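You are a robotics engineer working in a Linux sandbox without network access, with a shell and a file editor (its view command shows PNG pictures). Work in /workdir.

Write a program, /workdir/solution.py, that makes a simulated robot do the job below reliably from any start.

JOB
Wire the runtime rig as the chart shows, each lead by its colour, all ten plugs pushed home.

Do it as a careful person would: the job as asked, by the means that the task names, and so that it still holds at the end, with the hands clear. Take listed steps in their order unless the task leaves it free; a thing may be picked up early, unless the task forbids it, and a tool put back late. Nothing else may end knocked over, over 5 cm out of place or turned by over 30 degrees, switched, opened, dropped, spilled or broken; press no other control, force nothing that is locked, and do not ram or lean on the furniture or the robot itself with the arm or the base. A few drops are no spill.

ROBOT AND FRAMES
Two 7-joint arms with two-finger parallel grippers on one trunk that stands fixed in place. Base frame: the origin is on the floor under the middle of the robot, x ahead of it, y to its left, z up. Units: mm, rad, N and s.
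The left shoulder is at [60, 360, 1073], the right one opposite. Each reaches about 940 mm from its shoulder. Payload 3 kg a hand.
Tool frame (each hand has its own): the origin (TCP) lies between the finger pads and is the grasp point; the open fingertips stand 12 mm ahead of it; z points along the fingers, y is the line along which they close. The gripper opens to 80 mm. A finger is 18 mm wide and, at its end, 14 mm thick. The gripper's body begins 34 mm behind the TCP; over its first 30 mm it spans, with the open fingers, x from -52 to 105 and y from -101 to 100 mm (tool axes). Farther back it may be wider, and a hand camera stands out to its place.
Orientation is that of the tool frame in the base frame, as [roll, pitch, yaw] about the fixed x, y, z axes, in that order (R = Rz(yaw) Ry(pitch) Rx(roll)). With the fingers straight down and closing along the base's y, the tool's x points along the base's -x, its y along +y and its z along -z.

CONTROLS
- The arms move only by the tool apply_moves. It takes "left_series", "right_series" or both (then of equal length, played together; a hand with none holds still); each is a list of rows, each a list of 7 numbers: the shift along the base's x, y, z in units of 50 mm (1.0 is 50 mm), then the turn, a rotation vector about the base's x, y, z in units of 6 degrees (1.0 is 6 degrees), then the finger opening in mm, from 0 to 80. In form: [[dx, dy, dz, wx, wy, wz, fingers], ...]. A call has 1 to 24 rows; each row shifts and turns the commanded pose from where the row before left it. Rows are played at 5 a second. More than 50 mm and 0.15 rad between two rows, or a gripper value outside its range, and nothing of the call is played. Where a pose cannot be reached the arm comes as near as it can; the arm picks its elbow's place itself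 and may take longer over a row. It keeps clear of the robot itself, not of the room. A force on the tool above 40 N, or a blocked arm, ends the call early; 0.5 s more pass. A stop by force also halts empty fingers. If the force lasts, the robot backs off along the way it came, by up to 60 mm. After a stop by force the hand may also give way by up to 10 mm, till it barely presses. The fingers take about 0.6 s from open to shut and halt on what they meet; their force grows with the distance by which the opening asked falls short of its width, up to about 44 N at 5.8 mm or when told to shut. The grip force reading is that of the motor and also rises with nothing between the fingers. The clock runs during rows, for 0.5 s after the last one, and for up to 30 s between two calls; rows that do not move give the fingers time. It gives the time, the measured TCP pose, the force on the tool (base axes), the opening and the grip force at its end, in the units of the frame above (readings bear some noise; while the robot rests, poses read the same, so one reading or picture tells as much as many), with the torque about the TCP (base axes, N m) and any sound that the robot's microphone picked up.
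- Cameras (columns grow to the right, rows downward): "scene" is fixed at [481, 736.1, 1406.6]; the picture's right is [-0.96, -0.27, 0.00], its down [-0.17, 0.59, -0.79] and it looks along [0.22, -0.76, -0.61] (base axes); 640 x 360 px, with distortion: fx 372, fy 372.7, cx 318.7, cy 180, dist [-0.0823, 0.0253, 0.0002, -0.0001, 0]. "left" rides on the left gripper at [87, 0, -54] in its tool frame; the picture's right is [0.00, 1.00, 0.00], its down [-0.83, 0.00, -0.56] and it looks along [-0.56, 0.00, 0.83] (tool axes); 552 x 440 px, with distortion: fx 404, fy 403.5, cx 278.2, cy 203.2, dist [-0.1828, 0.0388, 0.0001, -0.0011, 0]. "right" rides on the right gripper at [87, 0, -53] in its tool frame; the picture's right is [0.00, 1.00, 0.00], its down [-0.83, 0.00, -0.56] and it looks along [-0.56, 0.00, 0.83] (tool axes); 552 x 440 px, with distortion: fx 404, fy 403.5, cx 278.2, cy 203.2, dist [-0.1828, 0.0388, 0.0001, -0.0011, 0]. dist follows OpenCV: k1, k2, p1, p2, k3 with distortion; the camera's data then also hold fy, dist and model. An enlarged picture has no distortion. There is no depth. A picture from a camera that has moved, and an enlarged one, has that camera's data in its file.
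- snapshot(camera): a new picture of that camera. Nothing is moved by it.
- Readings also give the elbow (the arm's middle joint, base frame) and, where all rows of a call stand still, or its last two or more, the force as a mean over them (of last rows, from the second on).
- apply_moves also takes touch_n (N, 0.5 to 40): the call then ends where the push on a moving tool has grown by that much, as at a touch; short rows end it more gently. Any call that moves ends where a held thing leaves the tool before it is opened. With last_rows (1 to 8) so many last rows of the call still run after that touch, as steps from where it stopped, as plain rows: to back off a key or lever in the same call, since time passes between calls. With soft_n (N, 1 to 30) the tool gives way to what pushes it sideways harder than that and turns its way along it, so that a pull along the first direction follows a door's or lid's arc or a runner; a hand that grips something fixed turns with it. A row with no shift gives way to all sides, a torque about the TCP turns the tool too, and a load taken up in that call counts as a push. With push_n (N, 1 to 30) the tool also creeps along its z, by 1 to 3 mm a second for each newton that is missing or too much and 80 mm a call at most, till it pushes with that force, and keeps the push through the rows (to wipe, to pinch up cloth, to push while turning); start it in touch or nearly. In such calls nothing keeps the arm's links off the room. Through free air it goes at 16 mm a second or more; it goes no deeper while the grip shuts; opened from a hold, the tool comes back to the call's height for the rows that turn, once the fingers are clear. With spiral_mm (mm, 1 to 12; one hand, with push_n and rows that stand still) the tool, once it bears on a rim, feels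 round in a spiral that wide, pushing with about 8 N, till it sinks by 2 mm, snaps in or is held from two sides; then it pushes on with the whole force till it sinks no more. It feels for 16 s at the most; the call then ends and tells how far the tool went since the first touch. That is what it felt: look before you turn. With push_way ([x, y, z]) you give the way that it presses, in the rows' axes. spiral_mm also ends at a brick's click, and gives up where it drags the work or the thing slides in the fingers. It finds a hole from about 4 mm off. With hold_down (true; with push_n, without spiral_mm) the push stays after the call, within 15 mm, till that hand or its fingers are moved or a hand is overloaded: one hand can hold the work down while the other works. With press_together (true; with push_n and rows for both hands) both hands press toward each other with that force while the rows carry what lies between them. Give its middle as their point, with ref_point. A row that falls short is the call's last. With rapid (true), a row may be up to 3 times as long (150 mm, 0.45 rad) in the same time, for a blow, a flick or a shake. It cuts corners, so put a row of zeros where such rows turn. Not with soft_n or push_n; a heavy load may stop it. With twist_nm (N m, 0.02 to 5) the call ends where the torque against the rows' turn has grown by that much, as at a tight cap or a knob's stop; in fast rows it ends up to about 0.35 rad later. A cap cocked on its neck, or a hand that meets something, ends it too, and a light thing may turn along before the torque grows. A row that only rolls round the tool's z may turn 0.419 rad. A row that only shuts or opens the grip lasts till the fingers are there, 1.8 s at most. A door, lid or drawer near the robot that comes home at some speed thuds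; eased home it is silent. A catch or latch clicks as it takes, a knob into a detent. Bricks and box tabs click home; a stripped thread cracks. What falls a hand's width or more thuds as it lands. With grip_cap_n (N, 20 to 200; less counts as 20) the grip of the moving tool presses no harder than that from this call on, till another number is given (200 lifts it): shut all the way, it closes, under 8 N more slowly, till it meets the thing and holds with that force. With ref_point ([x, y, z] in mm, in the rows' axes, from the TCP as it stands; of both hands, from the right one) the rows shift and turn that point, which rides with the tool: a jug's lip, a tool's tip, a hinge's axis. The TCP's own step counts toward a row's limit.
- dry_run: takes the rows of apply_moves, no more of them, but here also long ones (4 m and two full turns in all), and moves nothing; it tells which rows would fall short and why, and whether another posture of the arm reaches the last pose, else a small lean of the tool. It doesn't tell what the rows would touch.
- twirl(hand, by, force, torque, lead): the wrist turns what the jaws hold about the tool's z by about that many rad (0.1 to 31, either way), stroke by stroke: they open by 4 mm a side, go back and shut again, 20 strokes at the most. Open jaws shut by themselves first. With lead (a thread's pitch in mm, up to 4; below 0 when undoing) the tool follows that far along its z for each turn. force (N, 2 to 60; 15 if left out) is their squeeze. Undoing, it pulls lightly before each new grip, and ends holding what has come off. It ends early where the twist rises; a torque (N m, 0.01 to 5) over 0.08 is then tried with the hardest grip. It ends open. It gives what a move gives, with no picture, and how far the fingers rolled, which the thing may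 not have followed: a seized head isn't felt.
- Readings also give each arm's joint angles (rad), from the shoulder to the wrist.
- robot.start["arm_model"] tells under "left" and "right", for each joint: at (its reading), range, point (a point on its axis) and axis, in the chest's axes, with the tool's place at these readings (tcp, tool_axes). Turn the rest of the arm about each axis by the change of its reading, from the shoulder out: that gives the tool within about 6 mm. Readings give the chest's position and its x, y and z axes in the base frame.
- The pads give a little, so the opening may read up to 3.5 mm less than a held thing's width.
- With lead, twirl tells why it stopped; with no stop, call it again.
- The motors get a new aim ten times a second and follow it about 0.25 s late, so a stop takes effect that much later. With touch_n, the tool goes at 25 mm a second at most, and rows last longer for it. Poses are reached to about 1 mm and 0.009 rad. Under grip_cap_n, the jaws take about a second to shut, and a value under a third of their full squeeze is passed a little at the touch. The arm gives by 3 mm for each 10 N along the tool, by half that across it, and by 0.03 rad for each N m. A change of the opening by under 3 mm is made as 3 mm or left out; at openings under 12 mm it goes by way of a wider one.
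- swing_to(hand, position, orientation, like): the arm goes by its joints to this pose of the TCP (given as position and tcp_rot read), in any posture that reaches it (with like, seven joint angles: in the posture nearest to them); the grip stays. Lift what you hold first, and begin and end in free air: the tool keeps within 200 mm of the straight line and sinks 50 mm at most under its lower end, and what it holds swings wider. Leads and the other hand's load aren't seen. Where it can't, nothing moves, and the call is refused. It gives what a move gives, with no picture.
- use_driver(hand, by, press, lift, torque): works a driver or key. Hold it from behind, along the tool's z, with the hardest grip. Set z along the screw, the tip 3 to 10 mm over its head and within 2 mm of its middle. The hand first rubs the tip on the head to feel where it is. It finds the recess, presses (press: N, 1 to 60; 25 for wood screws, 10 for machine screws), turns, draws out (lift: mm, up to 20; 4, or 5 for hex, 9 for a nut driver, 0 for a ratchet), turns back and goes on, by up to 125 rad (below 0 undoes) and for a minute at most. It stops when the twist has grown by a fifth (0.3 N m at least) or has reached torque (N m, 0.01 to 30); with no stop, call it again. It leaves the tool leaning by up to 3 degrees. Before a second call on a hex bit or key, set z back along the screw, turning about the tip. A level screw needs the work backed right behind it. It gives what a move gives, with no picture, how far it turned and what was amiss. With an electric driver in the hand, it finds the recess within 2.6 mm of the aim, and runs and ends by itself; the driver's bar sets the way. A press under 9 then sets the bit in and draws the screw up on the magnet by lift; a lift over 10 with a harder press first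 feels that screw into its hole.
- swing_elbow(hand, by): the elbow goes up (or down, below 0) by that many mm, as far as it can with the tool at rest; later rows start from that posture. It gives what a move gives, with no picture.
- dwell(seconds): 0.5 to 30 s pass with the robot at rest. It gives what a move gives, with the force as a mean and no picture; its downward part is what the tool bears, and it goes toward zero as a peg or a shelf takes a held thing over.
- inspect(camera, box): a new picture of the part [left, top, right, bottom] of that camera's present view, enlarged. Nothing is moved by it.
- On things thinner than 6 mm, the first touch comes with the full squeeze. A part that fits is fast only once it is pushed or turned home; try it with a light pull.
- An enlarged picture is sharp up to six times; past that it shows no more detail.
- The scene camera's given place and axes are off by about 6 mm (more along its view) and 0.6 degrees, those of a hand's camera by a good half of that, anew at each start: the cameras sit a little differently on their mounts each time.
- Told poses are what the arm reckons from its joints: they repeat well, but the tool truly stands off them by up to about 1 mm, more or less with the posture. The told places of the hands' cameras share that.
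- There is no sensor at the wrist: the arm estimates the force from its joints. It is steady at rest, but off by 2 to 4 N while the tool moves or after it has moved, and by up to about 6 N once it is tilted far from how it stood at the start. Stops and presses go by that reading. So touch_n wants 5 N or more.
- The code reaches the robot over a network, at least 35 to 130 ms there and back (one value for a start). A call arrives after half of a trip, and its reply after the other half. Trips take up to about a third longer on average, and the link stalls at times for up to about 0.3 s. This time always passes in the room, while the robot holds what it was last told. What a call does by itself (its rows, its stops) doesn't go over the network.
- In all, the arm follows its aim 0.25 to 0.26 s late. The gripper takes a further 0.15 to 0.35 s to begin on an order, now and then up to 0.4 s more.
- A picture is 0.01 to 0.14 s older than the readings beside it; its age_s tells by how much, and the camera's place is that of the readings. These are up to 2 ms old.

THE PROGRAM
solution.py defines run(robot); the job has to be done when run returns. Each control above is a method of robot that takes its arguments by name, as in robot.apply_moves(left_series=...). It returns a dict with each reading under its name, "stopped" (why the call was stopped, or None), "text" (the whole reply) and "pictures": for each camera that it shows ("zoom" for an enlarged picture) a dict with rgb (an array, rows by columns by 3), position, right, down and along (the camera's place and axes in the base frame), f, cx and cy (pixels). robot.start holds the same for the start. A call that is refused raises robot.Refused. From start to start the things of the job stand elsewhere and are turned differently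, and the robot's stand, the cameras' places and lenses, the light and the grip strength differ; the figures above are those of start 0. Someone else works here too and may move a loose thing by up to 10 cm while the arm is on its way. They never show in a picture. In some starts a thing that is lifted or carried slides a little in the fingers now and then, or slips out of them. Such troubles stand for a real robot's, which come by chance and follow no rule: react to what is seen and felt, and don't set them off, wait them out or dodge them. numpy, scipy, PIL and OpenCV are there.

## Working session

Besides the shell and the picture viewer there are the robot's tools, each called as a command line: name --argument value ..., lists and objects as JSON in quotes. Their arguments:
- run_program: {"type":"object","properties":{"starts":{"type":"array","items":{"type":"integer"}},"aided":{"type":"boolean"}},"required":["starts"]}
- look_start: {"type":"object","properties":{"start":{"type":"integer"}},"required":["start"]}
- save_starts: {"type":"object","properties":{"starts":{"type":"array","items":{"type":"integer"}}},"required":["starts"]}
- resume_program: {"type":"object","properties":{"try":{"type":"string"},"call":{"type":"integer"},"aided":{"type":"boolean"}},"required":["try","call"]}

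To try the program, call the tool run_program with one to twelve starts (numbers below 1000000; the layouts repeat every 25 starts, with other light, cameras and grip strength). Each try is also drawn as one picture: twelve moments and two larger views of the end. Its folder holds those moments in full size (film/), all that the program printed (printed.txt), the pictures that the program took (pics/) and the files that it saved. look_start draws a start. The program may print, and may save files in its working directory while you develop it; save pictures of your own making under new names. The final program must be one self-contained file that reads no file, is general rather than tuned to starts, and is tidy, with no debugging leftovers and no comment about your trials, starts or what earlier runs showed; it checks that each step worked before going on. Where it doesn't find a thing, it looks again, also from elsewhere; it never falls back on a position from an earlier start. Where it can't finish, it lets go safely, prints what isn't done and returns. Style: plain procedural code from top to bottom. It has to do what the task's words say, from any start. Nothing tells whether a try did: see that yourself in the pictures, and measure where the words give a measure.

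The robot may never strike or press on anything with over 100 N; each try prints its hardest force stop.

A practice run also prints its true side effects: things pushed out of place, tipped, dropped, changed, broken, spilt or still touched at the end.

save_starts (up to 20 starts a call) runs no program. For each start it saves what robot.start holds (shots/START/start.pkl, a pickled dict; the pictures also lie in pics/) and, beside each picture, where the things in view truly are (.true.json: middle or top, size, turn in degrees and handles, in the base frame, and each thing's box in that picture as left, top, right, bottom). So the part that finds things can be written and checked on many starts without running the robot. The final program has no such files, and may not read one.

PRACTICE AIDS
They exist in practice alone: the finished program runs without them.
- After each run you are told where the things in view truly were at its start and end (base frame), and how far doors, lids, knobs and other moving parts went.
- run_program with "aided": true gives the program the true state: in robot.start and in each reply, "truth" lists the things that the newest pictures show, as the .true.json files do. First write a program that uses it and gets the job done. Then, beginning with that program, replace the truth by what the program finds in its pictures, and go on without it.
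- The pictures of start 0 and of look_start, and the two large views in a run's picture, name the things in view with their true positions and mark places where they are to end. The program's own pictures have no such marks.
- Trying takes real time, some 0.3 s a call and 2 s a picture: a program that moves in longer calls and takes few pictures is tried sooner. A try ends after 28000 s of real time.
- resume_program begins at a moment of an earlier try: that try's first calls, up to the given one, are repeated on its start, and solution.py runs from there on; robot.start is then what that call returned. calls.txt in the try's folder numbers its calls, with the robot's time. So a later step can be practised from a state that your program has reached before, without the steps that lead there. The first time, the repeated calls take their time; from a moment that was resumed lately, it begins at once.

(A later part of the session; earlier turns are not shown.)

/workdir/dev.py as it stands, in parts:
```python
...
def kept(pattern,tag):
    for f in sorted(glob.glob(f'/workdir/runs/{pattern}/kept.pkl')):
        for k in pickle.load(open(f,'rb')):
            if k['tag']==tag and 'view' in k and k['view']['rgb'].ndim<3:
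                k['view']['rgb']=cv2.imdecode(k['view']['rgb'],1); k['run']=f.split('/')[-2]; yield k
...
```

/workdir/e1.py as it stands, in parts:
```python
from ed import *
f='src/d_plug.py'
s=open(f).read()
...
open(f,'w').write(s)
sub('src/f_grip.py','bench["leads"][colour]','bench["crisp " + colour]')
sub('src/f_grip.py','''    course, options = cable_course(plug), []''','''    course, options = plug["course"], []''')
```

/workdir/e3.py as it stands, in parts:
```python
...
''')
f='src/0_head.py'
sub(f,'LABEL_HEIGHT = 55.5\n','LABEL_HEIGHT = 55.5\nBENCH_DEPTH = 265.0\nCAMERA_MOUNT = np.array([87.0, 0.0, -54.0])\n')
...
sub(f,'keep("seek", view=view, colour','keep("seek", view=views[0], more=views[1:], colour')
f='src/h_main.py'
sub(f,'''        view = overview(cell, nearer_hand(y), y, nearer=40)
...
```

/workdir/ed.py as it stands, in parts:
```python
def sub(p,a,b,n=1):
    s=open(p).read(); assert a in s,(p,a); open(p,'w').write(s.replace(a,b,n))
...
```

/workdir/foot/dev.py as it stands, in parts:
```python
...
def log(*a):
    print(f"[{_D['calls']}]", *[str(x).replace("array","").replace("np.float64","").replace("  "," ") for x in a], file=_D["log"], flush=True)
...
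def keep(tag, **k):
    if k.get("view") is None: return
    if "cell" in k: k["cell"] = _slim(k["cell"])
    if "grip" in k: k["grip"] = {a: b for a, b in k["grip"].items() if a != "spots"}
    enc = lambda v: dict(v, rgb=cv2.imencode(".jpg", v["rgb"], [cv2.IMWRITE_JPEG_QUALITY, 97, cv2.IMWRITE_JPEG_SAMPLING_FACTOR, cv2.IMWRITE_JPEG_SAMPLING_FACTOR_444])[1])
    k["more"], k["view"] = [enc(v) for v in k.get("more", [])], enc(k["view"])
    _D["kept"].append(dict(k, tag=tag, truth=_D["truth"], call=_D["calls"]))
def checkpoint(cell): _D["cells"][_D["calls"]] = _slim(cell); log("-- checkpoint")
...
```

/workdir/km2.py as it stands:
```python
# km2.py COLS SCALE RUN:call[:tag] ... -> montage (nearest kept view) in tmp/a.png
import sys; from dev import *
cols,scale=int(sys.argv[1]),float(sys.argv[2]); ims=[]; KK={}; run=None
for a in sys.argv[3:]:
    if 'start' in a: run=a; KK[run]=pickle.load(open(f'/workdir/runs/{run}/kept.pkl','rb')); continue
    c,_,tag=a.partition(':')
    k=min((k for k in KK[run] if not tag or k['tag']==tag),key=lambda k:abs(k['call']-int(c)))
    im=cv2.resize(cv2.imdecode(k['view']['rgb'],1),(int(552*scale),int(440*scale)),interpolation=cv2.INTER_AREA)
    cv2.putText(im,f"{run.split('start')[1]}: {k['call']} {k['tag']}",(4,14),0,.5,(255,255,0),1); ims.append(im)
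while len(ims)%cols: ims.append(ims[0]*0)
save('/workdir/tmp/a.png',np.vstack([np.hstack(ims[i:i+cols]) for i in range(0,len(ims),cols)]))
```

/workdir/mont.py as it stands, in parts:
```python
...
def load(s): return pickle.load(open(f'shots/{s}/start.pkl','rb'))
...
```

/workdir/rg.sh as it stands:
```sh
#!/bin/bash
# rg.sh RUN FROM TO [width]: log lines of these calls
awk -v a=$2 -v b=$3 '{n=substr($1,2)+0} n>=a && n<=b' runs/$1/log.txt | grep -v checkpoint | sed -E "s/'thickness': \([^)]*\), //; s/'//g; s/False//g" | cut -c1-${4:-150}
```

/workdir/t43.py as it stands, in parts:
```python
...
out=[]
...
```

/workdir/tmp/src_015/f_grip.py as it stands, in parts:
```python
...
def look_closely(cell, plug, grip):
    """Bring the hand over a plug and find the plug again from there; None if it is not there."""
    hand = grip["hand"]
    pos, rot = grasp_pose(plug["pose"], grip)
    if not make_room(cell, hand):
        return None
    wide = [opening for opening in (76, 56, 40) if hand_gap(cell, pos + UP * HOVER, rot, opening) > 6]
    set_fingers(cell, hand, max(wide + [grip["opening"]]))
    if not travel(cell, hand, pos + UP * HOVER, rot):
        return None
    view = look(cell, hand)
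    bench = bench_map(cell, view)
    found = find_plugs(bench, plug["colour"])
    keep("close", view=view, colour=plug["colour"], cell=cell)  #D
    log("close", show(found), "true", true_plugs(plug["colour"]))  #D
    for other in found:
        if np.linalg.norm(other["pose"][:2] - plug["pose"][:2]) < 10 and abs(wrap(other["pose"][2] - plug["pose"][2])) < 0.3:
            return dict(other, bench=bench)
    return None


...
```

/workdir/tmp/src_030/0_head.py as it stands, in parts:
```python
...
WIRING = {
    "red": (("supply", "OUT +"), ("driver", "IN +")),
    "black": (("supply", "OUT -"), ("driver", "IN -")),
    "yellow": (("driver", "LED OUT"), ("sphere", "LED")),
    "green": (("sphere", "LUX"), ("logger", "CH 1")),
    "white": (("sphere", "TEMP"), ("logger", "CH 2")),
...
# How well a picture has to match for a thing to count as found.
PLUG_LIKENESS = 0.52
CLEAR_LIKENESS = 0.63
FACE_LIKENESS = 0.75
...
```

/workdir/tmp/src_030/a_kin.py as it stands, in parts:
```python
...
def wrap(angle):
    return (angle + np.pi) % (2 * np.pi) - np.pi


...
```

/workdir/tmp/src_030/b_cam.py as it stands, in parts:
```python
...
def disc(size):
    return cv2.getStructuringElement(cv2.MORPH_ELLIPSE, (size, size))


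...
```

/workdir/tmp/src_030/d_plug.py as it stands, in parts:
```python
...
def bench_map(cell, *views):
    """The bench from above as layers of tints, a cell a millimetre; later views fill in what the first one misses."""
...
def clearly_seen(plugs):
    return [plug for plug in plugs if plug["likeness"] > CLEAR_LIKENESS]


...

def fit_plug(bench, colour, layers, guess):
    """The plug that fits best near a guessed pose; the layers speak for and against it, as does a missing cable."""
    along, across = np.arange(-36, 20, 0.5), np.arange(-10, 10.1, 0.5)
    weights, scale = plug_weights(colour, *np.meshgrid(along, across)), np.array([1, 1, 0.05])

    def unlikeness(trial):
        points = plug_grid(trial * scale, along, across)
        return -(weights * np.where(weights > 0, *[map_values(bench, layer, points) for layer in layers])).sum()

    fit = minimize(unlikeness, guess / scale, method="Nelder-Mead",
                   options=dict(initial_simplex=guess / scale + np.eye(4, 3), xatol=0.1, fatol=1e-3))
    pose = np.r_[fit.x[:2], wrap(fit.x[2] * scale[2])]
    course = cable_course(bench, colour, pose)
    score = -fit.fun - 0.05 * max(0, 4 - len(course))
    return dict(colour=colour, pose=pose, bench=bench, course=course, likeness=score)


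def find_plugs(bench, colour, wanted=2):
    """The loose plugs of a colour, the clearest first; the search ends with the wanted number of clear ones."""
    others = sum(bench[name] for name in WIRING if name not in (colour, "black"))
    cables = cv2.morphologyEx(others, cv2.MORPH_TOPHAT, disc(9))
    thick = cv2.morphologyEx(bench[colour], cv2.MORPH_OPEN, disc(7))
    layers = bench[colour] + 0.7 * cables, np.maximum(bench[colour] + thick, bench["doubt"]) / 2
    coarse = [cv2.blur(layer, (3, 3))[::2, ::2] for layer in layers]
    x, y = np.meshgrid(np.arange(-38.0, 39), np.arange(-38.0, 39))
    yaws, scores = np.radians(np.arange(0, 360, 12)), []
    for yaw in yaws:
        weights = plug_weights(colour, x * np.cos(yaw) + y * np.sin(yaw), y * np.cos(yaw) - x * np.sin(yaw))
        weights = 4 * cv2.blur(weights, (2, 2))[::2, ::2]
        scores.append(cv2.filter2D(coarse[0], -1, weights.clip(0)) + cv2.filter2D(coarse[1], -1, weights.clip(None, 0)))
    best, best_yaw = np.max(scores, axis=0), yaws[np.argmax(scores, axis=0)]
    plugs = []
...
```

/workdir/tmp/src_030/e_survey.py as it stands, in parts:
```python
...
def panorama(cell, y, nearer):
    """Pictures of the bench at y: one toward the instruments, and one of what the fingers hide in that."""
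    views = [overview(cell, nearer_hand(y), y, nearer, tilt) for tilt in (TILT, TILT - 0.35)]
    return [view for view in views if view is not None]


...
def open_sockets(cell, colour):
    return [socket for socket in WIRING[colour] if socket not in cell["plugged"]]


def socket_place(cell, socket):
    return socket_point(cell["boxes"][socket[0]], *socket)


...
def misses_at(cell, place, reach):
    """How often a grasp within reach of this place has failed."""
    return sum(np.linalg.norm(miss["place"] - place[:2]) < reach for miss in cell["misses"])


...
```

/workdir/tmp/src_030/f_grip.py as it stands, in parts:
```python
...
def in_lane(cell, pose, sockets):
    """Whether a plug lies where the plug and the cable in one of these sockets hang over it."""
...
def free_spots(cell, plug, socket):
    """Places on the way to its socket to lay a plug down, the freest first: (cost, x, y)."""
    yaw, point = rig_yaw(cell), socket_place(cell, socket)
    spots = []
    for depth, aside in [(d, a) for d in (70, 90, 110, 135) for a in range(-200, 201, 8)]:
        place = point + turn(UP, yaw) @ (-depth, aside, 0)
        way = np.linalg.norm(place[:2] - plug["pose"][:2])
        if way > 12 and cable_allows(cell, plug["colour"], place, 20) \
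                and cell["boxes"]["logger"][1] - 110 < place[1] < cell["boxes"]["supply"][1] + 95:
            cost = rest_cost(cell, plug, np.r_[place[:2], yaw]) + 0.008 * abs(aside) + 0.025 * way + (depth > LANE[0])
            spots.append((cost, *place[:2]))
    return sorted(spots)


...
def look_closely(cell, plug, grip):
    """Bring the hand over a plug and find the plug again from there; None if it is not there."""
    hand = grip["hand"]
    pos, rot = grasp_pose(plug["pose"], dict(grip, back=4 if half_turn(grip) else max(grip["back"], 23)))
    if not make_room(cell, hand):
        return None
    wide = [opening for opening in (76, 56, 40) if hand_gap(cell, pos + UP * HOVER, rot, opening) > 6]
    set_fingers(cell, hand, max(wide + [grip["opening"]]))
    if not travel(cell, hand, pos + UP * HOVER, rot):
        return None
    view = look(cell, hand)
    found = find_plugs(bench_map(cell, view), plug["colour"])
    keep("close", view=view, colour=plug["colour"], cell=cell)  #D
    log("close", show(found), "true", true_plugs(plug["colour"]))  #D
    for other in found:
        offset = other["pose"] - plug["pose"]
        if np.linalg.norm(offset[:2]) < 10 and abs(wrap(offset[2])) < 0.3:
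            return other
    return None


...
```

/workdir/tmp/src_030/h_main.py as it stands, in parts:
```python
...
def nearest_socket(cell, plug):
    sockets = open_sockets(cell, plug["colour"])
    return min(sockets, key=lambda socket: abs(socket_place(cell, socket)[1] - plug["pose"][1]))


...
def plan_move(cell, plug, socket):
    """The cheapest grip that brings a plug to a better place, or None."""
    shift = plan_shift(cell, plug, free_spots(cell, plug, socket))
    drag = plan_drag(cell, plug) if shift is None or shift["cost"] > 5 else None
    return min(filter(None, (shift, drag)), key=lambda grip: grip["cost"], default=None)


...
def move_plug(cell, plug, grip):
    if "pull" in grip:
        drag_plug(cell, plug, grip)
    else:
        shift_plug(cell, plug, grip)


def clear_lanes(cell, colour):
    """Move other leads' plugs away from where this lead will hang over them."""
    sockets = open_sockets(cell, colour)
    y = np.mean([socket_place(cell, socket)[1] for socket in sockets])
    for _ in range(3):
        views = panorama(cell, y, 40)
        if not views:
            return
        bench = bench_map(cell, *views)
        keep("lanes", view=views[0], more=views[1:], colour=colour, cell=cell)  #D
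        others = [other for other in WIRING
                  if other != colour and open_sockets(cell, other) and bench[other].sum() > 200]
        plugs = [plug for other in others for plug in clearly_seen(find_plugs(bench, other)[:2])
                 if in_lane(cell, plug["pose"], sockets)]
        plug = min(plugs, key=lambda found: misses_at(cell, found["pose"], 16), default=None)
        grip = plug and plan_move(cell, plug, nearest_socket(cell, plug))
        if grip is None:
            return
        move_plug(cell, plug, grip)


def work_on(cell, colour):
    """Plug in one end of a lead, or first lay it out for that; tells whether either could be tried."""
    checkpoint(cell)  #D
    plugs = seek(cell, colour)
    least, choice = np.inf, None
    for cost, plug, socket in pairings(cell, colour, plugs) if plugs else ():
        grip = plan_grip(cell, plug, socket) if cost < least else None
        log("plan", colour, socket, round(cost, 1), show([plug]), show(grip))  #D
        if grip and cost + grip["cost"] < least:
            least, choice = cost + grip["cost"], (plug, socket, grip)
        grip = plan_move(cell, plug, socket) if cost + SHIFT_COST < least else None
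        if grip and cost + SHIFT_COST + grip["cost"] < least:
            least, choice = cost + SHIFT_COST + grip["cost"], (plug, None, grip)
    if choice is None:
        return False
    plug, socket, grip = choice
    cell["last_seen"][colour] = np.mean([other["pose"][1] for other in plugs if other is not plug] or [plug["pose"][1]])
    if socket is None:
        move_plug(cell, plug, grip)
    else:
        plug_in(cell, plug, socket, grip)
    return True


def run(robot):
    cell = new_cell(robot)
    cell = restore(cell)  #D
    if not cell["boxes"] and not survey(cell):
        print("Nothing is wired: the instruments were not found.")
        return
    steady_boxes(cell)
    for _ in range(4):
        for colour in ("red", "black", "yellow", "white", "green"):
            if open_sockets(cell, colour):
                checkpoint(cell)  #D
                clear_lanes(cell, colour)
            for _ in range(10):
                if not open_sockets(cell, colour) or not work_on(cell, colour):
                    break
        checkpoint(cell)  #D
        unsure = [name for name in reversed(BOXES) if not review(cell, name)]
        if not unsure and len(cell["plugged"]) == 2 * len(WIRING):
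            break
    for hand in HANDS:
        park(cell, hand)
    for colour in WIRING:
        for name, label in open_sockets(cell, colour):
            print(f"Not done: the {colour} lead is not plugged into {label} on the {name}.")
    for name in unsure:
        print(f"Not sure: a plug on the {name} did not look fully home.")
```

```bash
cd /workdir; cp -r src tmp/src_030b; cat ed.py; python3 - <<'E'
from ed import *
sub('src/0_head.py','PLUG_LIKENESS = 0.52\n','FAINT_LIKENESS = 0.38\nPLUG_LIKENESS = 0.52\n')
sub('src/d_plug.py','''def fit_plug(bench, colour, layers, guess):
    """The plug that fits best near a guessed pose; the layers speak for and against it, as does a missing cable."""
''','''def plug_layers(bench, colour):
    """What speaks for a plug of this colour where it shows inside the outline, and what against it where outside."""
    others = sum(bench[name] for name in WIRING if name not in (colour, "black"))
    cables = cv2.morphologyEx(others, cv2.MORPH_TOPHAT, disc(9))
    thick = cv2.morphologyEx(bench[colour], cv2.MORPH_OPEN, disc(7))
    return bench[colour] + 0.7 * cables, np.maximum(bench[colour] + thick, bench["doubt"]) / 2


def fit_plug(bench, colour, layers, guess):
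    """The plug that fits the layers best near a guessed pose; a missing cable counts against it."""
''')
sub('src/d_plug.py','''    others = sum(bench[name] for name in WIRING if name not in (colour, "black"))
    cables = cv2.morphologyEx(others, cv2.MORPH_TOPHAT, disc(9))
    thick = cv2.morphologyEx(bench[colour], cv2.MORPH_OPEN, disc(7))
    layers = bench[colour] + 0.7 * cables, np.maximum(bench[colour] + thick, bench["doubt"]) / 2
    coarse''','''    layers = plug_layers(bench, colour)
    coarse''')
sub('src/f_grip.py','''    """Bring the hand over a plug and find the plug again from there; None if it is not there."""
    hand = grip["hand"]
''','''    """Bring the hand over a plug and find the plug again from there; None if it is not there.

    A faint match will do where the plug was just seen, as one that touches its mate matches no better.
    """
    hand, colour = grip["hand"], plug["colour"]
''')
sub('src/f_grip.py','''    found = find_plugs(bench_map(cell, view), plug["colour"])
''','''    bench = bench_map(cell, view)
    found = find_plugs(bench, colour) + [fit_plug(bench, colour, plug_layers(bench, colour), plug["pose"])]
''')
sub('src/f_grip.py','''        if np.linalg.norm(offset[:2]) < 10 and abs(wrap(offset[2])) < 0.3:''','''        if other["likeness"] > FAINT_LIKENESS and np.linalg.norm(offset[:2]) < 10 and abs(wrap(offset[2])) < 0.3:''')
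sub('src/f_grip.py','for d in (70, 90, 110, 135)','for d in (70, 90, 115, 135)')
s=open('src/h_main.py').read()
a=s.index('def clear_lanes'); b=s.index('def work_on')
s=s[:a]+'''def passes_mate(plug, grip, plugs):
    """Whether this grip would carry a plug past its lead's other end, which twists the lead."""
    return "aim" in grip and any((mate["pose"][1] - plug["pose"][1]) * (mate["pose"][1] - grip["aim"][0][1]) < 0
                                 for mate in plugs if mate["colour"] == plug["colour"])


def clear_lanes(cell, colour, waiting):
    """Move other leads' plugs away from where this lead will hang over them.

    Gives the colour of a lead that would be twisted by that, unless it is one of those waiting; else None.
    """
    sockets = open_sockets(cell, colour)
    y = np.mean([socket_place(cell, socket)[1] for socket in sockets])
    for _ in range(3):
        views = panorama(cell, y, 40)
        if not views:
            break
        bench = bench_map(cell, *views)
        keep("lanes", view=views[0], more=views[1:], colour=colour, cell=cell)  #D
        others = [other for other in WIRING
                  if other != colour and open_sockets(cell, other) and bench[other].sum() > 200]
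        plugs = [plug for other in others for plug in clearly_seen(find_plugs(bench, other)[:2])]
        plug = min((plug for plug in plugs if in_lane(cell, plug["pose"], sockets)),
                   key=lambda found: misses_at(cell, found["pose"], 16), default=None)
        grip = plug and plan_move(cell, plug, nearest_socket(cell, plug))
        if grip is None:
            break
        if plug["colour"] not in waiting and passes_mate(plug, grip, plugs):
            log("FIRST", plug["colour"])  #D
            return plug["colour"]
        move_plug(cell, plug, grip)
    return None


'''+s[b:]
s=s.replace('''def run(robot):''','''def wire(cell, colour, waiting=()):
    """Plug in a lead's loose ends; a lead that is in its way and cannot be laid aside goes first."""
    checkpoint(cell)  #D
    blocker = clear_lanes(cell, colour, waiting)
    if blocker:
        wire(cell, blocker, (*waiting, colour))
        clear_lanes(cell, colour, WIRING)
    for _ in range(10):
        if not open_sockets(cell, colour) or not work_on(cell, colour):
            break


def run(robot):''')
s=s.replace('''                checkpoint(cell)  #D
                clear_lanes(cell, colour)
            for _ in range(10):
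                if not open_sockets(cell, colour) or not work_on(cell, colour):
                    break
''','''                wire(cell, colour)
''')
open('src/h_main.py','w').write(s)
E
tail -32 src/h_main.py; cat ev.py; grep -n checkpoint runs/030_start241/log.txt | sed -n 1,16p | tr '\n' ' '
cat > t58.py <<'E'
# close looks that failed: what does the local fit give?
import sys,re,ast; from dev import *
for pat in sys.argv[1:]:
  for f in sorted(glob.glob(f'runs/{pat}/kept.pkl')):
    run=f.split('/')[1]; K=None; last=None; L=open(f'runs/{run}/log.txt').readlines()
    cands=[]
    for i,l in enumerate(L):
        if 'checkpoint' in l: cands=[]
        m=re.match(r'\[(\d+)\] (SHIFT|plan) (\w+) .*?(\[\[.*?\]\]) (\{.*\})',l)
        if m: cands=[ast.literal_eval(m[4])[0]] if m[2]=='SHIFT' else cands+[ast.literal_eval(m[4])[0]]
        m=re.match(r'\[(\d+)\] close (\[.*?\]) true',l)
        if m and 'replan None' in L[i+1]:
            K=K or pickle.load(open(f,'rb')); k=[k for k in K if k['call']==int(m[1]) and k['tag']=='close'][0]
            b=bench_map(k['cell'],dict(k['view'],rgb=cv2.imdecode(k['view']['rgb'],1)))
            for p in cands:
                r=fit_plug(b,k['colour'],plug_layers(b,k['colour']),np.array(p[:3])/[1,1,57.3])
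                print(run[-3:],m[1],k['colour'],m[2],'guess',p,'fit',np.round(r['pose']*[1,1,57.3],1),round(r['likeness'],2))
E
python3 t58.py '024*' '027*' '028*' '030*'
```

```text
def sub(p,a,b,n=1):
    s=open(p).read(); assert a in s,(p,a); open(p,'w').write(s.replace(a,b,n))
def between(p,a,b,new):
    s=open(p).read(); i=s.index(a); j=s.index(b,i+1) if b else len(s); open(p,'w').write(s[:i]+new+s[j:])
    if blocker:
        wire(cell, blocker, (*waiting, colour))
        clear_lanes(cell, colour, WIRING)
    for _ in range(10):
        if not open_sockets(cell, colour) or not work_on(cell, colour):
            break


def run(robot):
    cell = new_cell(robot)
    cell = restore(cell)  #D
    if not cell["boxes"] and not survey(cell):
        print("Nothing is wired: the instruments were not found.")
        return
    steady_boxes(cell)
    for _ in range(4):
        for colour in ("red", "black", "yellow", "white", "green"):
            if open_sockets(cell, colour):
                wire(cell, colour)
        checkpoint(cell)  #D
        unsure = [name for name in reversed(BOXES) if not review(cell, name)]
        if not unsure and len(cell["plugged"]) == 2 * len(WIRING):
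            break
    for hand in HANDS:
        park(cell, hand)
    for colour in WIRING:
        for name, label in open_sockets(cell, colour):
            print(f"Not done: the {colour} lead is not plugged into {label} on the {name}.")
    for name in unsure:
        print(f"Not sure: a plug on the {name} did not look fully home.")


# ev.py GLOB...: one line of events per run
import glob,re,sys
for pat in sys.argv[1:]:
  for f in sorted(glob.glob(f'/workdir/runs/{pat}/log.txt'),key=lambda f:int(f.split('start')[1].split('/')[0])):
    out=[];cur='';skip=False
    for l in open(f):
        n=l[1:l.index(']')] if l.startswith('[') else ''
        m=re.search(r'\] (SHIFT|DRAG|PULL) (\w+)',l)
        if m:
            if cur: out.append(cur)
            cur=('S' if m[1]=='SHIFT' else 'P' if m[1]=='PULL' else 'R' if "'rise'" in l else 'T')+m[2][0]; skip=m[1]!='SHIFT'
        elif re.search(r'\] (seek|lanes)',l) and cur: out.append(cur); cur=''
        elif 'SWEEP' in l: cur+='~'
        elif 'DRAW' in l: cur+='<'
        elif 'close []' in l or 'replan None' in l: cur+='?'*('?' not in cur)
        elif 'SNAGGED' in l or re.search(r'foreign ([1-9]\d\.|\d+\.\d+ .*\(19\))',l): cur+='#'*('#' not in cur)
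        elif 'spiral' in l or 'RIM' in l: cur+='@'
        elif 'PRESS' in l: cur+='p'
        elif 'NO ENTRY' in l or 'LOST' in l: cur+='!'
        elif '!!' in l or 'travel' in l or 'BOX S' in l: cur+='*'*('*' not in cur)
        elif 'MISS' in l and 'MISSING' not in l:
            out.append(cur+('' if skip else 'X')+f'({n})'); cur=''; skip=False
        elif 'PLUGGED' in l: out.append(cur+l.split('PLUGGED ')[1][0]); cur=''
    print(f.split('/')[-2].replace('_start',':'),' '.join(out),cur)
45:[53] -- checkpoint 46:[61] -- checkpoint 75:[99] -- checkpoint 99:[133] -- checkpoint 100:[137] -- checkpoint 127:[173] -- checkpoint 154:[210] -- checkpoint 161:[236] -- checkpoint 185:[269] -- checkpoint 207:[304] -- checkpoint 208:[311] -- checkpoint 216:[324] -- checkpoint 225:[342] -- checkpoint 236:[368] -- checkpoint 248:[401] -- checkpoint 259:[432] -- checkpoint 226 325 yellow [[624.7, -99.7, 143.2, 52.3]] guess [624.2, -85.7, -98.4, 74.0] fit [625.7 -75.9 -96.4] 0.45
233 552 green [] guess [550.6, -263.8, -97.7, 70.3] fit [ 551.8 -264.9  -99.5] 0.37
241 324 white [[717.7, -103.0, -62.3, 75.9]] guess [729.4, -83.3, -34.7, 65.1] fit [726.2 -81.2 -34.4] 0.48
241 342 white [] guess [728.5, -81.9, -34.5, 57.8] fit [726.2 -81.4 -34.5] 0.52
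241 401 white [] guess [661.7, -86.0, -80.1, 54.4] fit [660.5 -84.8 -83.2] 0.41
241 432 white [] guess [661.2, -85.5, -81.7, 55.1] fit [660.4 -84.1 -83. ] 0.5
241 466 white [] guess [661.2, -86.2, -81.7, 52.4] fit [660.5 -85.2 -82.7] 0.38
241 497 white [] guess [661.1, -85.6, -81.9, 47.5] fit [659.9 -82.6 -83.9] 0.53
241 531 white [] guess [661.1, -85.5, -81.6, 45.7] fit [660.6 -84.8 -83.3] 0.38
241 565 white [] guess [661.2, -85.8, -81.6, 41.0] fit [660.9 -87.2 -82.7] 0.46
241 752 white [[621.2, -44.4, -109.6, 52.1]] guess [642.0, -34.9, -81.0, 55.9] fit [640.3 -35.  -80.1] 0.42
241 780 white [] guess [621.7, -45.4, -110.1, 60.2] fit [ 621.7  -43.5 -110.7] 0.39
241 809 white [] guess [621.8, -45.0, -110.2, 54.9] fit [ 622.1  -41.4 -110.9] 0.53
241 837 white [] guess [621.8, -44.9, -110.3, 51.3] fit [ 621.8  -44.3 -110. ] 0.5
241 895 white [] guess [699.5, -31.6, 54.6, 71.8] fit [696.6 -26.1  46.7] 0.6
```

```bash
cd /workdir; sed -i 's/^FAINT_LIKENESS = 0.38/FAINT_LIKENESS = 0.36/' src/0_head.py; python3 - <<'E'
from ed import *
sub('ev.py',"        elif 'SWEEP' in l","        elif 'FIRST' in l: out.append('F'+l.split()[-1][0])\n        elif 'SWEEP' in l")
E
python3 km2.py 4 0.7 028_start226 322:seek 325:close 028_start233 548:seek 552:close; ./build.sh foot/dev.py
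```

```text
1878 solution.py
```

View /workdir/tmp/a.png

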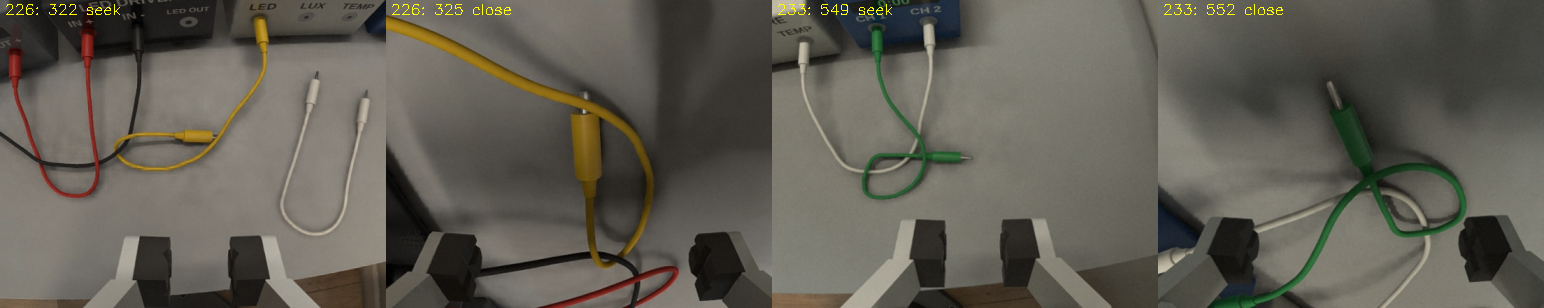

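```bash
cd /workdir; python3 - <<'E'
from ed import *
sub('src/f_grip.py','''        offset = other["pose"] - plug["pose"]
        if other["likeness"] > FAINT_LIKENESS and np.linalg.norm(offset[:2]) < 10 and abs(wrap(offset[2])) < 0.3:''','''        offset, reach = other["pose"] - plug["pose"], 10 if other["likeness"] > PLUG_LIKENESS else 6
        if other["likeness"] > FAINT_LIKENESS and np.linalg.norm(offset[:2]) < reach and abs(wrap(offset[2])) < 0.3:''')
E
./build.sh foot/dev.py
```

```text
1878 solution.py
```

run_program --starts '[266,291,251,258]'

```text
start 266: the program ran to its end; ended at 603 s after 517 calls; force stops 0; side effects: none; picture: runs/031_start266/film.png
truly, at the start (base frame, mm): black lead middle [582.0, 164.0, 743.0]; black plug middle [682.0, 192.0, 746.0], turned -93.0 degrees; black plug middle [679.0, 126.0, 746.0], turned -93.0 degrees; red lead middle [601.0, 337.0, 743.0]; red plug middle [705.0, 347.0, 746.0], turned -103.0 degrees; red plug middle [690.0, 282.0, 746.0], turned -103.0 degrees; yellow lead middle [564.0, 31.0, 744.0]; yellow plug middle [666.0, 49.0, 746.0], turned -98.0 degrees; yellow plug middle [651.0, -17.0, 747.0], turned -99.0 degrees; green lead middle [554.0, -197.0, 743.0]; green plug middle [652.0, -167.0, 746.0], turned -92.0 degrees; green plug middle [650.0, -233.0, 746.0], turned -92.0 degrees; white lead middle [641.0, -14.0, 743.0]; white plug middle [743.0, -7.0, 746.0], turned -106.0 degrees; white plug middle [726.0, -71.0, 746.0], turned -104.0 degrees; bench supply middle [859.0, 309.0, 795.0], turned -73.0 degrees
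truly, at the end (base frame, mm): black lead middle [682.0, 201.0, 766.0]; black plug middle [758.0, 308.0, 782.0], turned -73.0 degrees; black plug middle [778.0, 118.0, 782.0], turned -90.0 degrees; red lead middle [681.0, 202.0, 764.0]; red plug middle [774.0, 254.0, 782.0], turned -73.0 degrees; red plug middle [778.0, 172.0, 782.0], turned -90.0 degrees; yellow lead middle [682.0, 26.0, 765.0]; yellow plug middle [776.0, 63.0, 782.0], turned -89.0 degrees; yellow plug middle [776.0, -13.0, 782.0], turned -90.0 degrees; green lead middle [686.0, -138.0, 765.0]; green plug middle [777.0, -67.0, 782.0], turned -90.0 degrees; green plug middle [777.0, -207.0, 781.0], turned -90.0 degrees; white lead middle [687.0, -192.0, 763.0]; white plug middle [777.0, -121.0, 782.0], turned -90.0 degrees; white plug middle [778.0, -263.0, 782.0], turned -90.0 degrees; bench supply middle [859.0, 309.0, 795.0], turned -73.0 degrees

start 291: the program ran to its end; ended at 611 s after 509 calls; force stops 0; side effects: none; picture: runs/031_start291/film.png
truly, at the start (base frame, mm): black lead middle [582.0, 164.0, 743.0]; black plug middle [682.0, 192.0, 746.0], turned -93.0 degrees; black plug middle [679.0, 126.0, 746.0], turned -93.0 degrees; red lead middle [601.0, 337.0, 743.0]; red plug middle [705.0, 347.0, 746.0], turned -103.0 degrees; red plug middle [690.0, 282.0, 746.0], turned -103.0 degrees; yellow lead middle [564.0, 31.0, 744.0]; yellow plug middle [666.0, 49.0, 746.0], turned -98.0 degrees; yellow plug middle [651.0, -17.0, 747.0], turned -99.0 degrees; green lead middle [554.0, -197.0, 743.0]; green plug middle [652.0, -167.0, 746.0], turned -92.0 degrees; green plug middle [650.0, -233.0, 746.0], turned -92.0 degrees; white lead middle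 [641.0, -14.0, 743.0]; white plug middle [743.0, -7.0, 746.0], turned -106.0 degrees; white plug middle [726.0, -71.0, 746.0], turned -104.0 degrees; runtime logger middle [828.0, -235.0, 795.0], turned -95.0 degrees
truly, at the end (base frame, mm): black lead middle [682.0, 200.0, 766.0]; black plug middle [758.0, 307.0, 782.0], turned -73.0 degrees; black plug middle [778.0, 117.0, 782.0], turned -90.0 degrees; red lead middle [681.0, 202.0, 764.0]; red plug middle [774.0, 254.0, 782.0], turned -73.0 degrees; red plug middle [778.0, 171.0, 782.0], turned -90.0 degrees; yellow lead middle [682.0, 26.0, 763.0]; yellow plug middle [775.0, 63.0, 781.0], turned -90.0 degrees; yellow plug middle [774.0, -13.0, 782.0], turned -90.0 degrees; green lead middle [686.0, -137.0, 767.0]; green plug middle [777.0, -67.0, 782.0], turned -90.0 degrees; green plug middle [778.0, -207.0, 782.0], turned -90.0 degrees; white lead middle [687.0, -192.0, 763.0]; white plug middle [777.0, -121.0, 782.0], turned -90.0 degrees; white plug middle [778.0, -263.0, 782.0], turned -90.0 degrees; bench supply middle [859.0, 309.0, 795.0], turned -73.0 degrees

start 251: the program ran to its end; ended at 896 s after 658 calls; force stops 0; side effects: none; picture: runs/031_start251/film.png
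truly, at the start (base frame, mm): black lead middle [526.0, -21.0, 745.0]; black plug middle [616.0, 37.0, 746.0], turned -76.0 degrees; black plug middle [627.0, -30.0, 746.0], turned -74.0 degrees; red lead middle [526.0, 179.0, 743.0]; red plug middle [628.0, 197.0, 746.0], turned -98.0 degrees; red plug middle [619.0, 132.0, 746.0], turned -98.0 degrees; yellow lead middle [540.0, -101.0, 744.0]; yellow plug middle [638.0, -107.0, 746.0], turned -112.0 degrees; yellow plug middle [619.0, -168.0, 746.0], turned -113.0 degrees; green lead middle [527.0, -385.0, 743.0]; green plug middle [630.0, -386.0, 746.0], turned -110.0 degrees; green plug middle [608.0, -448.0, 746.0], turned -110.0 degrees; white lead middle [563.0, -214.0, 743.0]; white plug middle [665.0, -224.0, 746.0], turned -114.0 degrees; white plug middle [638.0, -284.0, 746.0], turned -114.0 degrees; runtime logger middle [774.0, -385.0, 795.0], turned -88.0 degrees
truly, at the end (base frame, mm): black lead middle [638.0, 54.0, 765.0]; black plug middle [714.0, 160.0, 782.0], turned -85.0 degrees; black plug middle [729.0, -34.0, 782.0], turned -90.0 degrees; red lead middle [630.0, 56.0, 760.0]; red plug middle [719.0, 105.0, 782.0], turned -86.0 degrees; red plug middle [728.0, 20.0, 782.0], turned -90.0 degrees; yellow lead middle [637.0, -105.0, 760.0]; yellow plug middle [726.0, -87.0, 782.0], turned -91.0 degrees; yellow plug middle [724.0, -155.0, 782.0], turned -93.0 degrees; green lead middle [636.0, -290.0, 767.0]; green plug middle [723.0, -209.0, 782.0], turned -93.0 degrees; green plug middle [728.0, -355.0, 782.0], turned -90.0 degrees; white lead middle [641.0, -313.0, 768.0]; white plug middle [720.0, -263.0, 782.0], turned -94.0 degrees; white plug middle [728.0, -411.0, 782.0],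 turned -91.0 degrees; alcohol bottle middle [775.0, 515.0, 830.0], turned -80.0 degrees

start 258: the program ran to its end; ended at 590 s after 482 calls; force stops 0; side effects: none; picture: runs/031_start258/film.png
truly, at the start (base frame, mm): black lead middle [471.0, 122.0, 743.0]; black plug middle [558.0, 178.0, 746.0], turned -76.0 degrees; black plug middle [574.0, 114.0, 746.0], turned -76.0 degrees; red lead middle [474.0, 304.0, 743.0]; red plug middle [578.0, 300.0, 746.0], turned -111.0 degrees; red plug middle [554.0, 238.0, 746.0], turned -111.0 degrees; yellow lead middle [514.0, 16.0, 743.0]; yellow plug middle [604.0, 62.0, 746.0], turned -82.0 degrees; yellow plug middle [613.0, -4.0, 746.0], turned -82.0 degrees; green lead middle [470.0, -251.0, 743.0]; green plug middle [544.0, -179.0, 746.0], turned -64.0 degrees; green plug middle [572.0, -239.0, 746.0], turned -64.0 degrees; white lead middle [408.0, 38.0, 741.0]; white plug middle [510.0, 27.0, 746.0], turned -116.0 degrees; white plug middle [482.0, -33.0, 746.0], turned -115.0 degrees; runtime logger middle [750.0, -232.0, 795.0], turned -90.0 degrees
truly, at the end (base frame, mm): black lead middle [593.0, 214.0, 767.0]; black plug middle [678.0, 311.0, 782.0], turned -90.0 degrees; black plug middle [678.0, 121.0, 782.0], turned -90.0 degrees; red lead middle [582.0, 214.0, 763.0]; red plug middle [678.0, 255.0, 782.0], turned -90.0 degrees; red plug middle [679.0, 174.0, 782.0], turned -90.0 degrees; yellow lead middle [582.0, 26.0, 763.0]; yellow plug middle [675.0, 66.0, 782.0], turned -90.0 degrees; yellow plug middle [675.0, -12.0, 782.0], turned -90.0 degrees; green lead middle [586.0, -135.0, 765.0]; green plug middle [677.0, -66.0, 781.0], turned -91.0 degrees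; green plug middle [677.0, -204.0, 782.0], turned -90.0 degrees; white lead middle [586.0, -191.0, 763.0]; white plug middle [676.0, -120.0, 782.0], turned -90.0 degrees; white plug middle [677.0, -260.0, 782.0], turned -90.0 degrees; bench supply middle [775.0, 283.0, 795.0], turned -90.0 degrees
```

```bash
cd /workdir; python3 ev.py '031*'; cat runs/031_start*/printed.txt | head; grep -c . solution.py; grep -n "def wire" solution.py
```

```text
031:251 r r b b y Ry(272) Ty(287) Ry~(306) Sy?X(313) Sy<* ?X(349) Ty(365) <py w w g Rg(565) Tg(580) Tg(595) Sg g 
031:258 r r b b y y w Tw(326) w Tg(384) <g g 
031:266 r r b b Fw w w y Ty(356) y <g Tg(462) g 
031:291 r r b b Fw w w y Ty(352) y <g Tg(458) g 
1553
1790:def wire(cell, colour, waiting=()):
```

View /workdir/runs/031_start266/film.png

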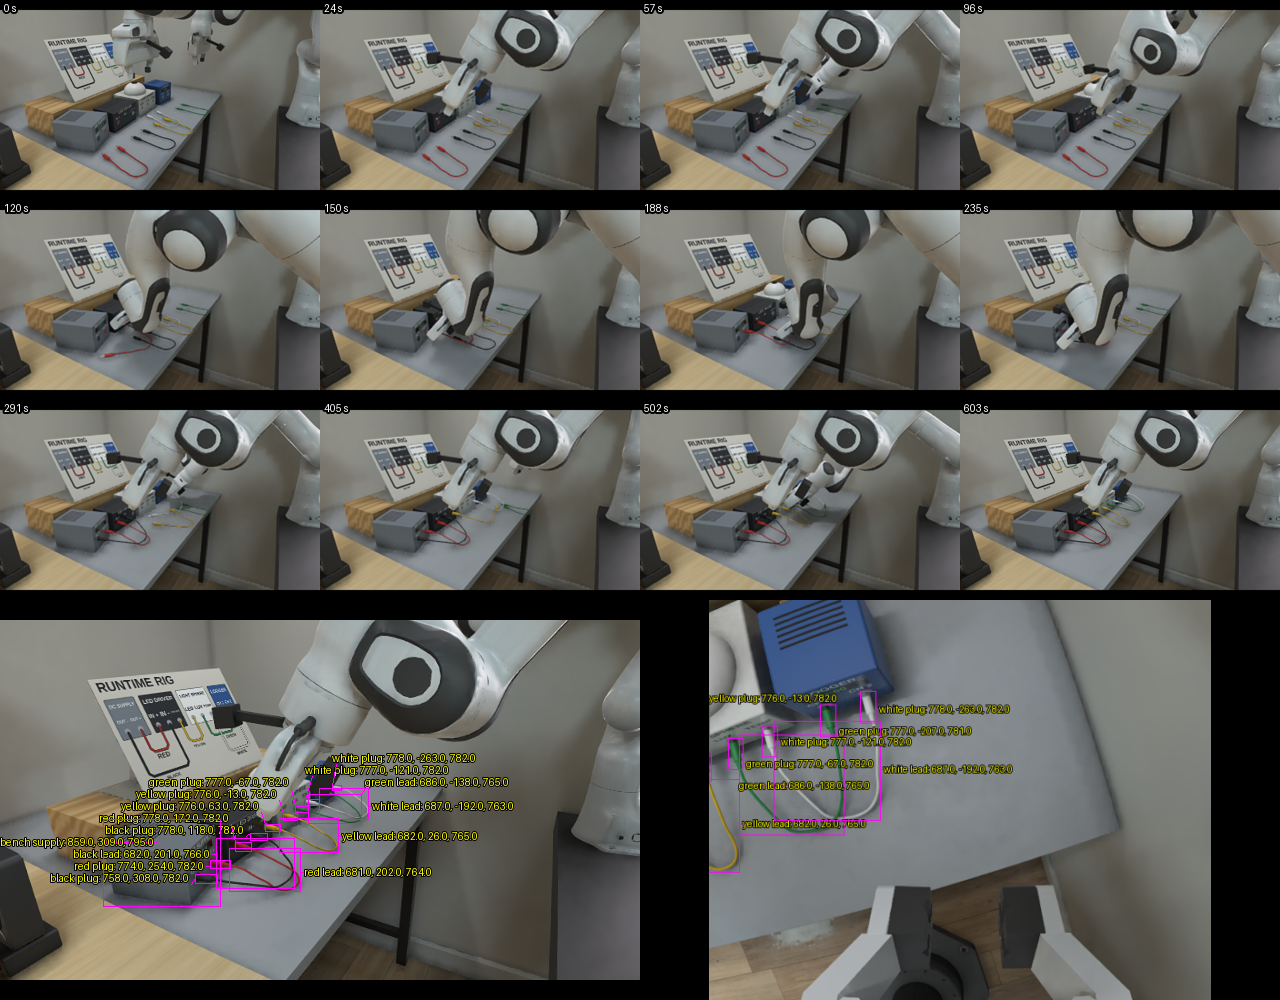

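```bash
cd /workdir; ./rg.sh 031_start251 205 420 200 | grep -v "push\|checkpoint" | head -90; python3 km2.py 4 0.7 031_start251 215:seek 255:seek 276:seek 291:seek 310:seek 313:close 317:seek 322:close 345:seek 349:close 353:seek 369:seek
```

```text
[221] left [-0.5, -1.3, -1.3]
[221] PLUGGED black (supply, OUT -) 269.6
[230] seek yellow -138 [[615.7, -140.9, -70.3, 92.1], [665.7, -110.3, -70.2, 81.0]] true []
[230] plan yellow (driver, LED OUT) 0.0 [[665.7, -110.3, -70.2, 81.0]] None
[230] plan yellow (sphere, LED) 10.7 [[615.7, -140.9, -70.3, 92.1]] {tilt: 0.77, back: 23.0, skew: 0.17, opening: 27.86, cost: 1.52, roll: 0.0, hand: right}
[233] close [[615.8, -140.6, -70.5, 93.5], [615.8, -140.6, -70.6, 93.5]] true []
[233] replan {tilt: 0.77, back: 23.0, skew: 0.17, opening: 27.86, cost: 1.56, roll: 0.0, hand: right}
[236] down [ 0.5 -0. -0.2] [-2.2, 0.7, 3.2] 
[238] shut 11.3 [-2.0, 0.8, 3.0] 0.0
[241] foreign 0.0 [np.int32(6)]
[244] foreign 0.0 [np.int32(3), np.int32(3)]
[245] shoulder [22.1 -0.3 -9.9] true []
[245] socket (sphere, LED) [ 739.7 -163.2 782. ] [ 739.6 -217.2  -0.1] [] force [-1.7, 1.7, 4.2]
[257] left [-2.8, 1.6, 4.2]
[257] PLUGGED yellow (sphere, LED) 319.0
[261] seek yellow -110 [[699.3, -98.7, -74.8, 84.5]] true []
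[261] plan yellow (driver, LED OUT) 0.0 [[699.3, -98.7, -74.8, 84.5]] None
[261] DRAG yellow [[699.3, -98.7, -74.8, 84.5]] {tilt: 0.77, back: 15.0, skew: 0.0, rise: 6.0, opening: 0.0, pull: [-65.0, 0.0], cost: 9.26, hand: right}
[266] down [0.3 0.3 0.4] [-4.0, 2.2, 3.5] 
[268] shut 0.0 [-3.9, 2.3, 3.9] 0.3
[269] dragged [-64.  0.5  0.2] 
[272] MISS
[276] seek yellow -99 [[631.0, -101.0, -107.8, 77.7]] true []
[276] plan yellow (driver, LED OUT) 0.0 [[631.0, -101.0, -107.8, 77.7]] {tilt: 0.56, back: 20.0, skew: 0.35, opening: 25.82, cost: 54.58, roll: 0.0, hand: right}
[276] DRAG yellow [[631.0, -101.0, -107.8, 77.7]] {tilt: 0.38, back: 152.0, skew: 0.0, opening: 24.5, cost: 19.55, pull: [-20.0, -35.0], hand: right}
[281] down [ 0.2 0.2 -0.1] [0.1, 4.0, 2.9] 
[283] shut 2.2 [0.3, 3.9, 2.8] 0.0
[284] dragged [-19.6 -34.6  5.7] 
[287] MISS
[291] seek yellow -101 [[687.7, -78.9, -61.0, 86.4]] true []
[291] plan yellow (driver, LED OUT) 0.0 [[687.7, -78.9, -61.0, 86.4]] None
[291] DRAG yellow [[687.7, -78.9, -61.0, 86.4]] {tilt: 0.58, back: 15.0, skew: 0.0, rise: 6.0, opening: 0.0, pull: [-65.0, 0.0], cost: 9.71, hand: right}
[293] SWEEP [((12.00004324534747), -40), ((13.200007448027927), -44), ((27.754759205939003), -36)]
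[300] down [-0.2 -0.  0.2] [-1.7, 1.3, 3.5] 
[302] shut 0.0 [-1.7, 1.3, 3.4] 0.4
[303] dragged [-64.3 -0.7  0.6] 
[306] MISS
[310] seek yellow -79 [[626.6, -90.7, -97.3, 70.0]] true []
[310] plan yellow (driver, LED OUT) 0.0 [[626.6, -90.7, -97.3, 70.0]] None
[310] SHIFT yellow [[626.6, -90.7, -97.3, 70.0]] {tilt: 0.0, back: 36.0, skew: 0.0, opening: 18.5, cost: 15.83, hand: right, aim: [606.0, -161.0, 753.0]}
[313] close [[624.5, -100.4, 142.6, 52.8], [626.9, -79.1, -93.8, 49.1]] true []
[313] replan None
[313] MISS
[317] seek yellow -91 [[626.3, -90.6, -97.6, 65.3]] true []
[317] plan yellow (driver, LED OUT) 0.0 [[626.3, -90.6, -97.6, 65.3]] None
[317] SHIFT yellow [[626.3, -90.6, -97.6, 65.3]] {tilt: 0.0, back: 26.0, skew: 3.14, opening: 18.5, cost: 21.82, hand: left, aim: [660.0, -88.0, 753.0]}
[321] close [[625.5, -93.7, -93.4, 81.9], [625.5, -93.7, -93.1, 81.9]] true []
[321] replan {tilt: 0.0, back: 26.0, skew: 3.14, opening: 18.5, cost: 11.17, hand: left, aim: [660.0, -88.0, 753.0]}
[324] down [ 0.3 -0.7 2.8] [-0.4, 0.7, 5.0] 
[326] shut 11.0 [-2.0, 1.1, 5.0] 2.6
[326] DRAW 12.0
[330] foreign 6.25 [np.int32(10), np.int32(2)]
[338] !! heard: thud
[342] seek yellow -91 [[686.3, 38.1, 9.9, 57.3]] true []
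[346] seek yellow -1 [[680.5, 24.3, 7.2, 69.2]] true []
[346] plan yellow (driver, LED OUT) 0.0 [[680.5, 24.3, 7.2, 69.2]] {tilt: 0.56, back: 23.0, skew: 0.0, opening: 33.5, cost: 3.3, roll: 0.0, hand: right}
[349] close [[668.4, 16.7, -57.2, 1.0]] true []
[349] replan None
[349] MISS
[354] seek yellow 24 [[687.7, 20.6, 7.0, 63.4]] true []
[354] plan yellow (driver, LED OUT) 0.0 [[687.7, 20.6, 7.0, 63.4]] {tilt: 0.77, back: 23.0, skew: 0.0, opening: 33.5, cost: 45.23, roll: 0.0, hand: right}
[354] DRAG yellow [[687.7, 20.6, 7.0, 63.4]] {tilt: 0.77, back: 107.0, skew: 0.0, opening: 24.5, cost: 12.31, pull: [-60.0, -86.0], hand: left}
[359] down [ 0.2 -0.5 -0.4] [-1.9, -1.3, -1.9] 
[361] shut 1.7 [-2.2, -1.3, -2.2] 0.0
[362] dragged [-59.7 -85.7  4.7] 
[365] MISS
[369] seek yellow 21 [[632.6, -40.1, 37.5, 88.4]] true []
[369] plan yellow (driver, LED OUT) 0.0 [[632.6, -40.1, 37.5, 88.4]] {tilt: 0.77, back: 23.0, skew: 0.0, opening: 24.5, cost: 0.13, roll: 0.0, hand: right}
[373] close [[629.3, -41.0, 33.4, 86.2], [629.4, -40.9, 33.3, 86.2]] true []
[373] replan {tilt: 0.77, back: 23.0, skew: 0.0, opening: 24.5, cost: 0.1, roll: 0.0, hand: right}
[376] down [-0.2 0.3 0. ] [-2.5, 3.8, 4.2] 
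[378] shut 11.5 [-2.6, 3.9, 4.1] 0.2
[378] DRAW 1.0
[382] foreign 0.0 []
[385] foreign 0.0 [np.int32(9)]
[386] shoulder [ 24.2 -0.1 -10.1] true []
[386] socket (driver, LED OUT) [740.6 -88. 782. ] [740.6 -34.  0.1] [] force [-2.8, 4.2, 5.6]
```

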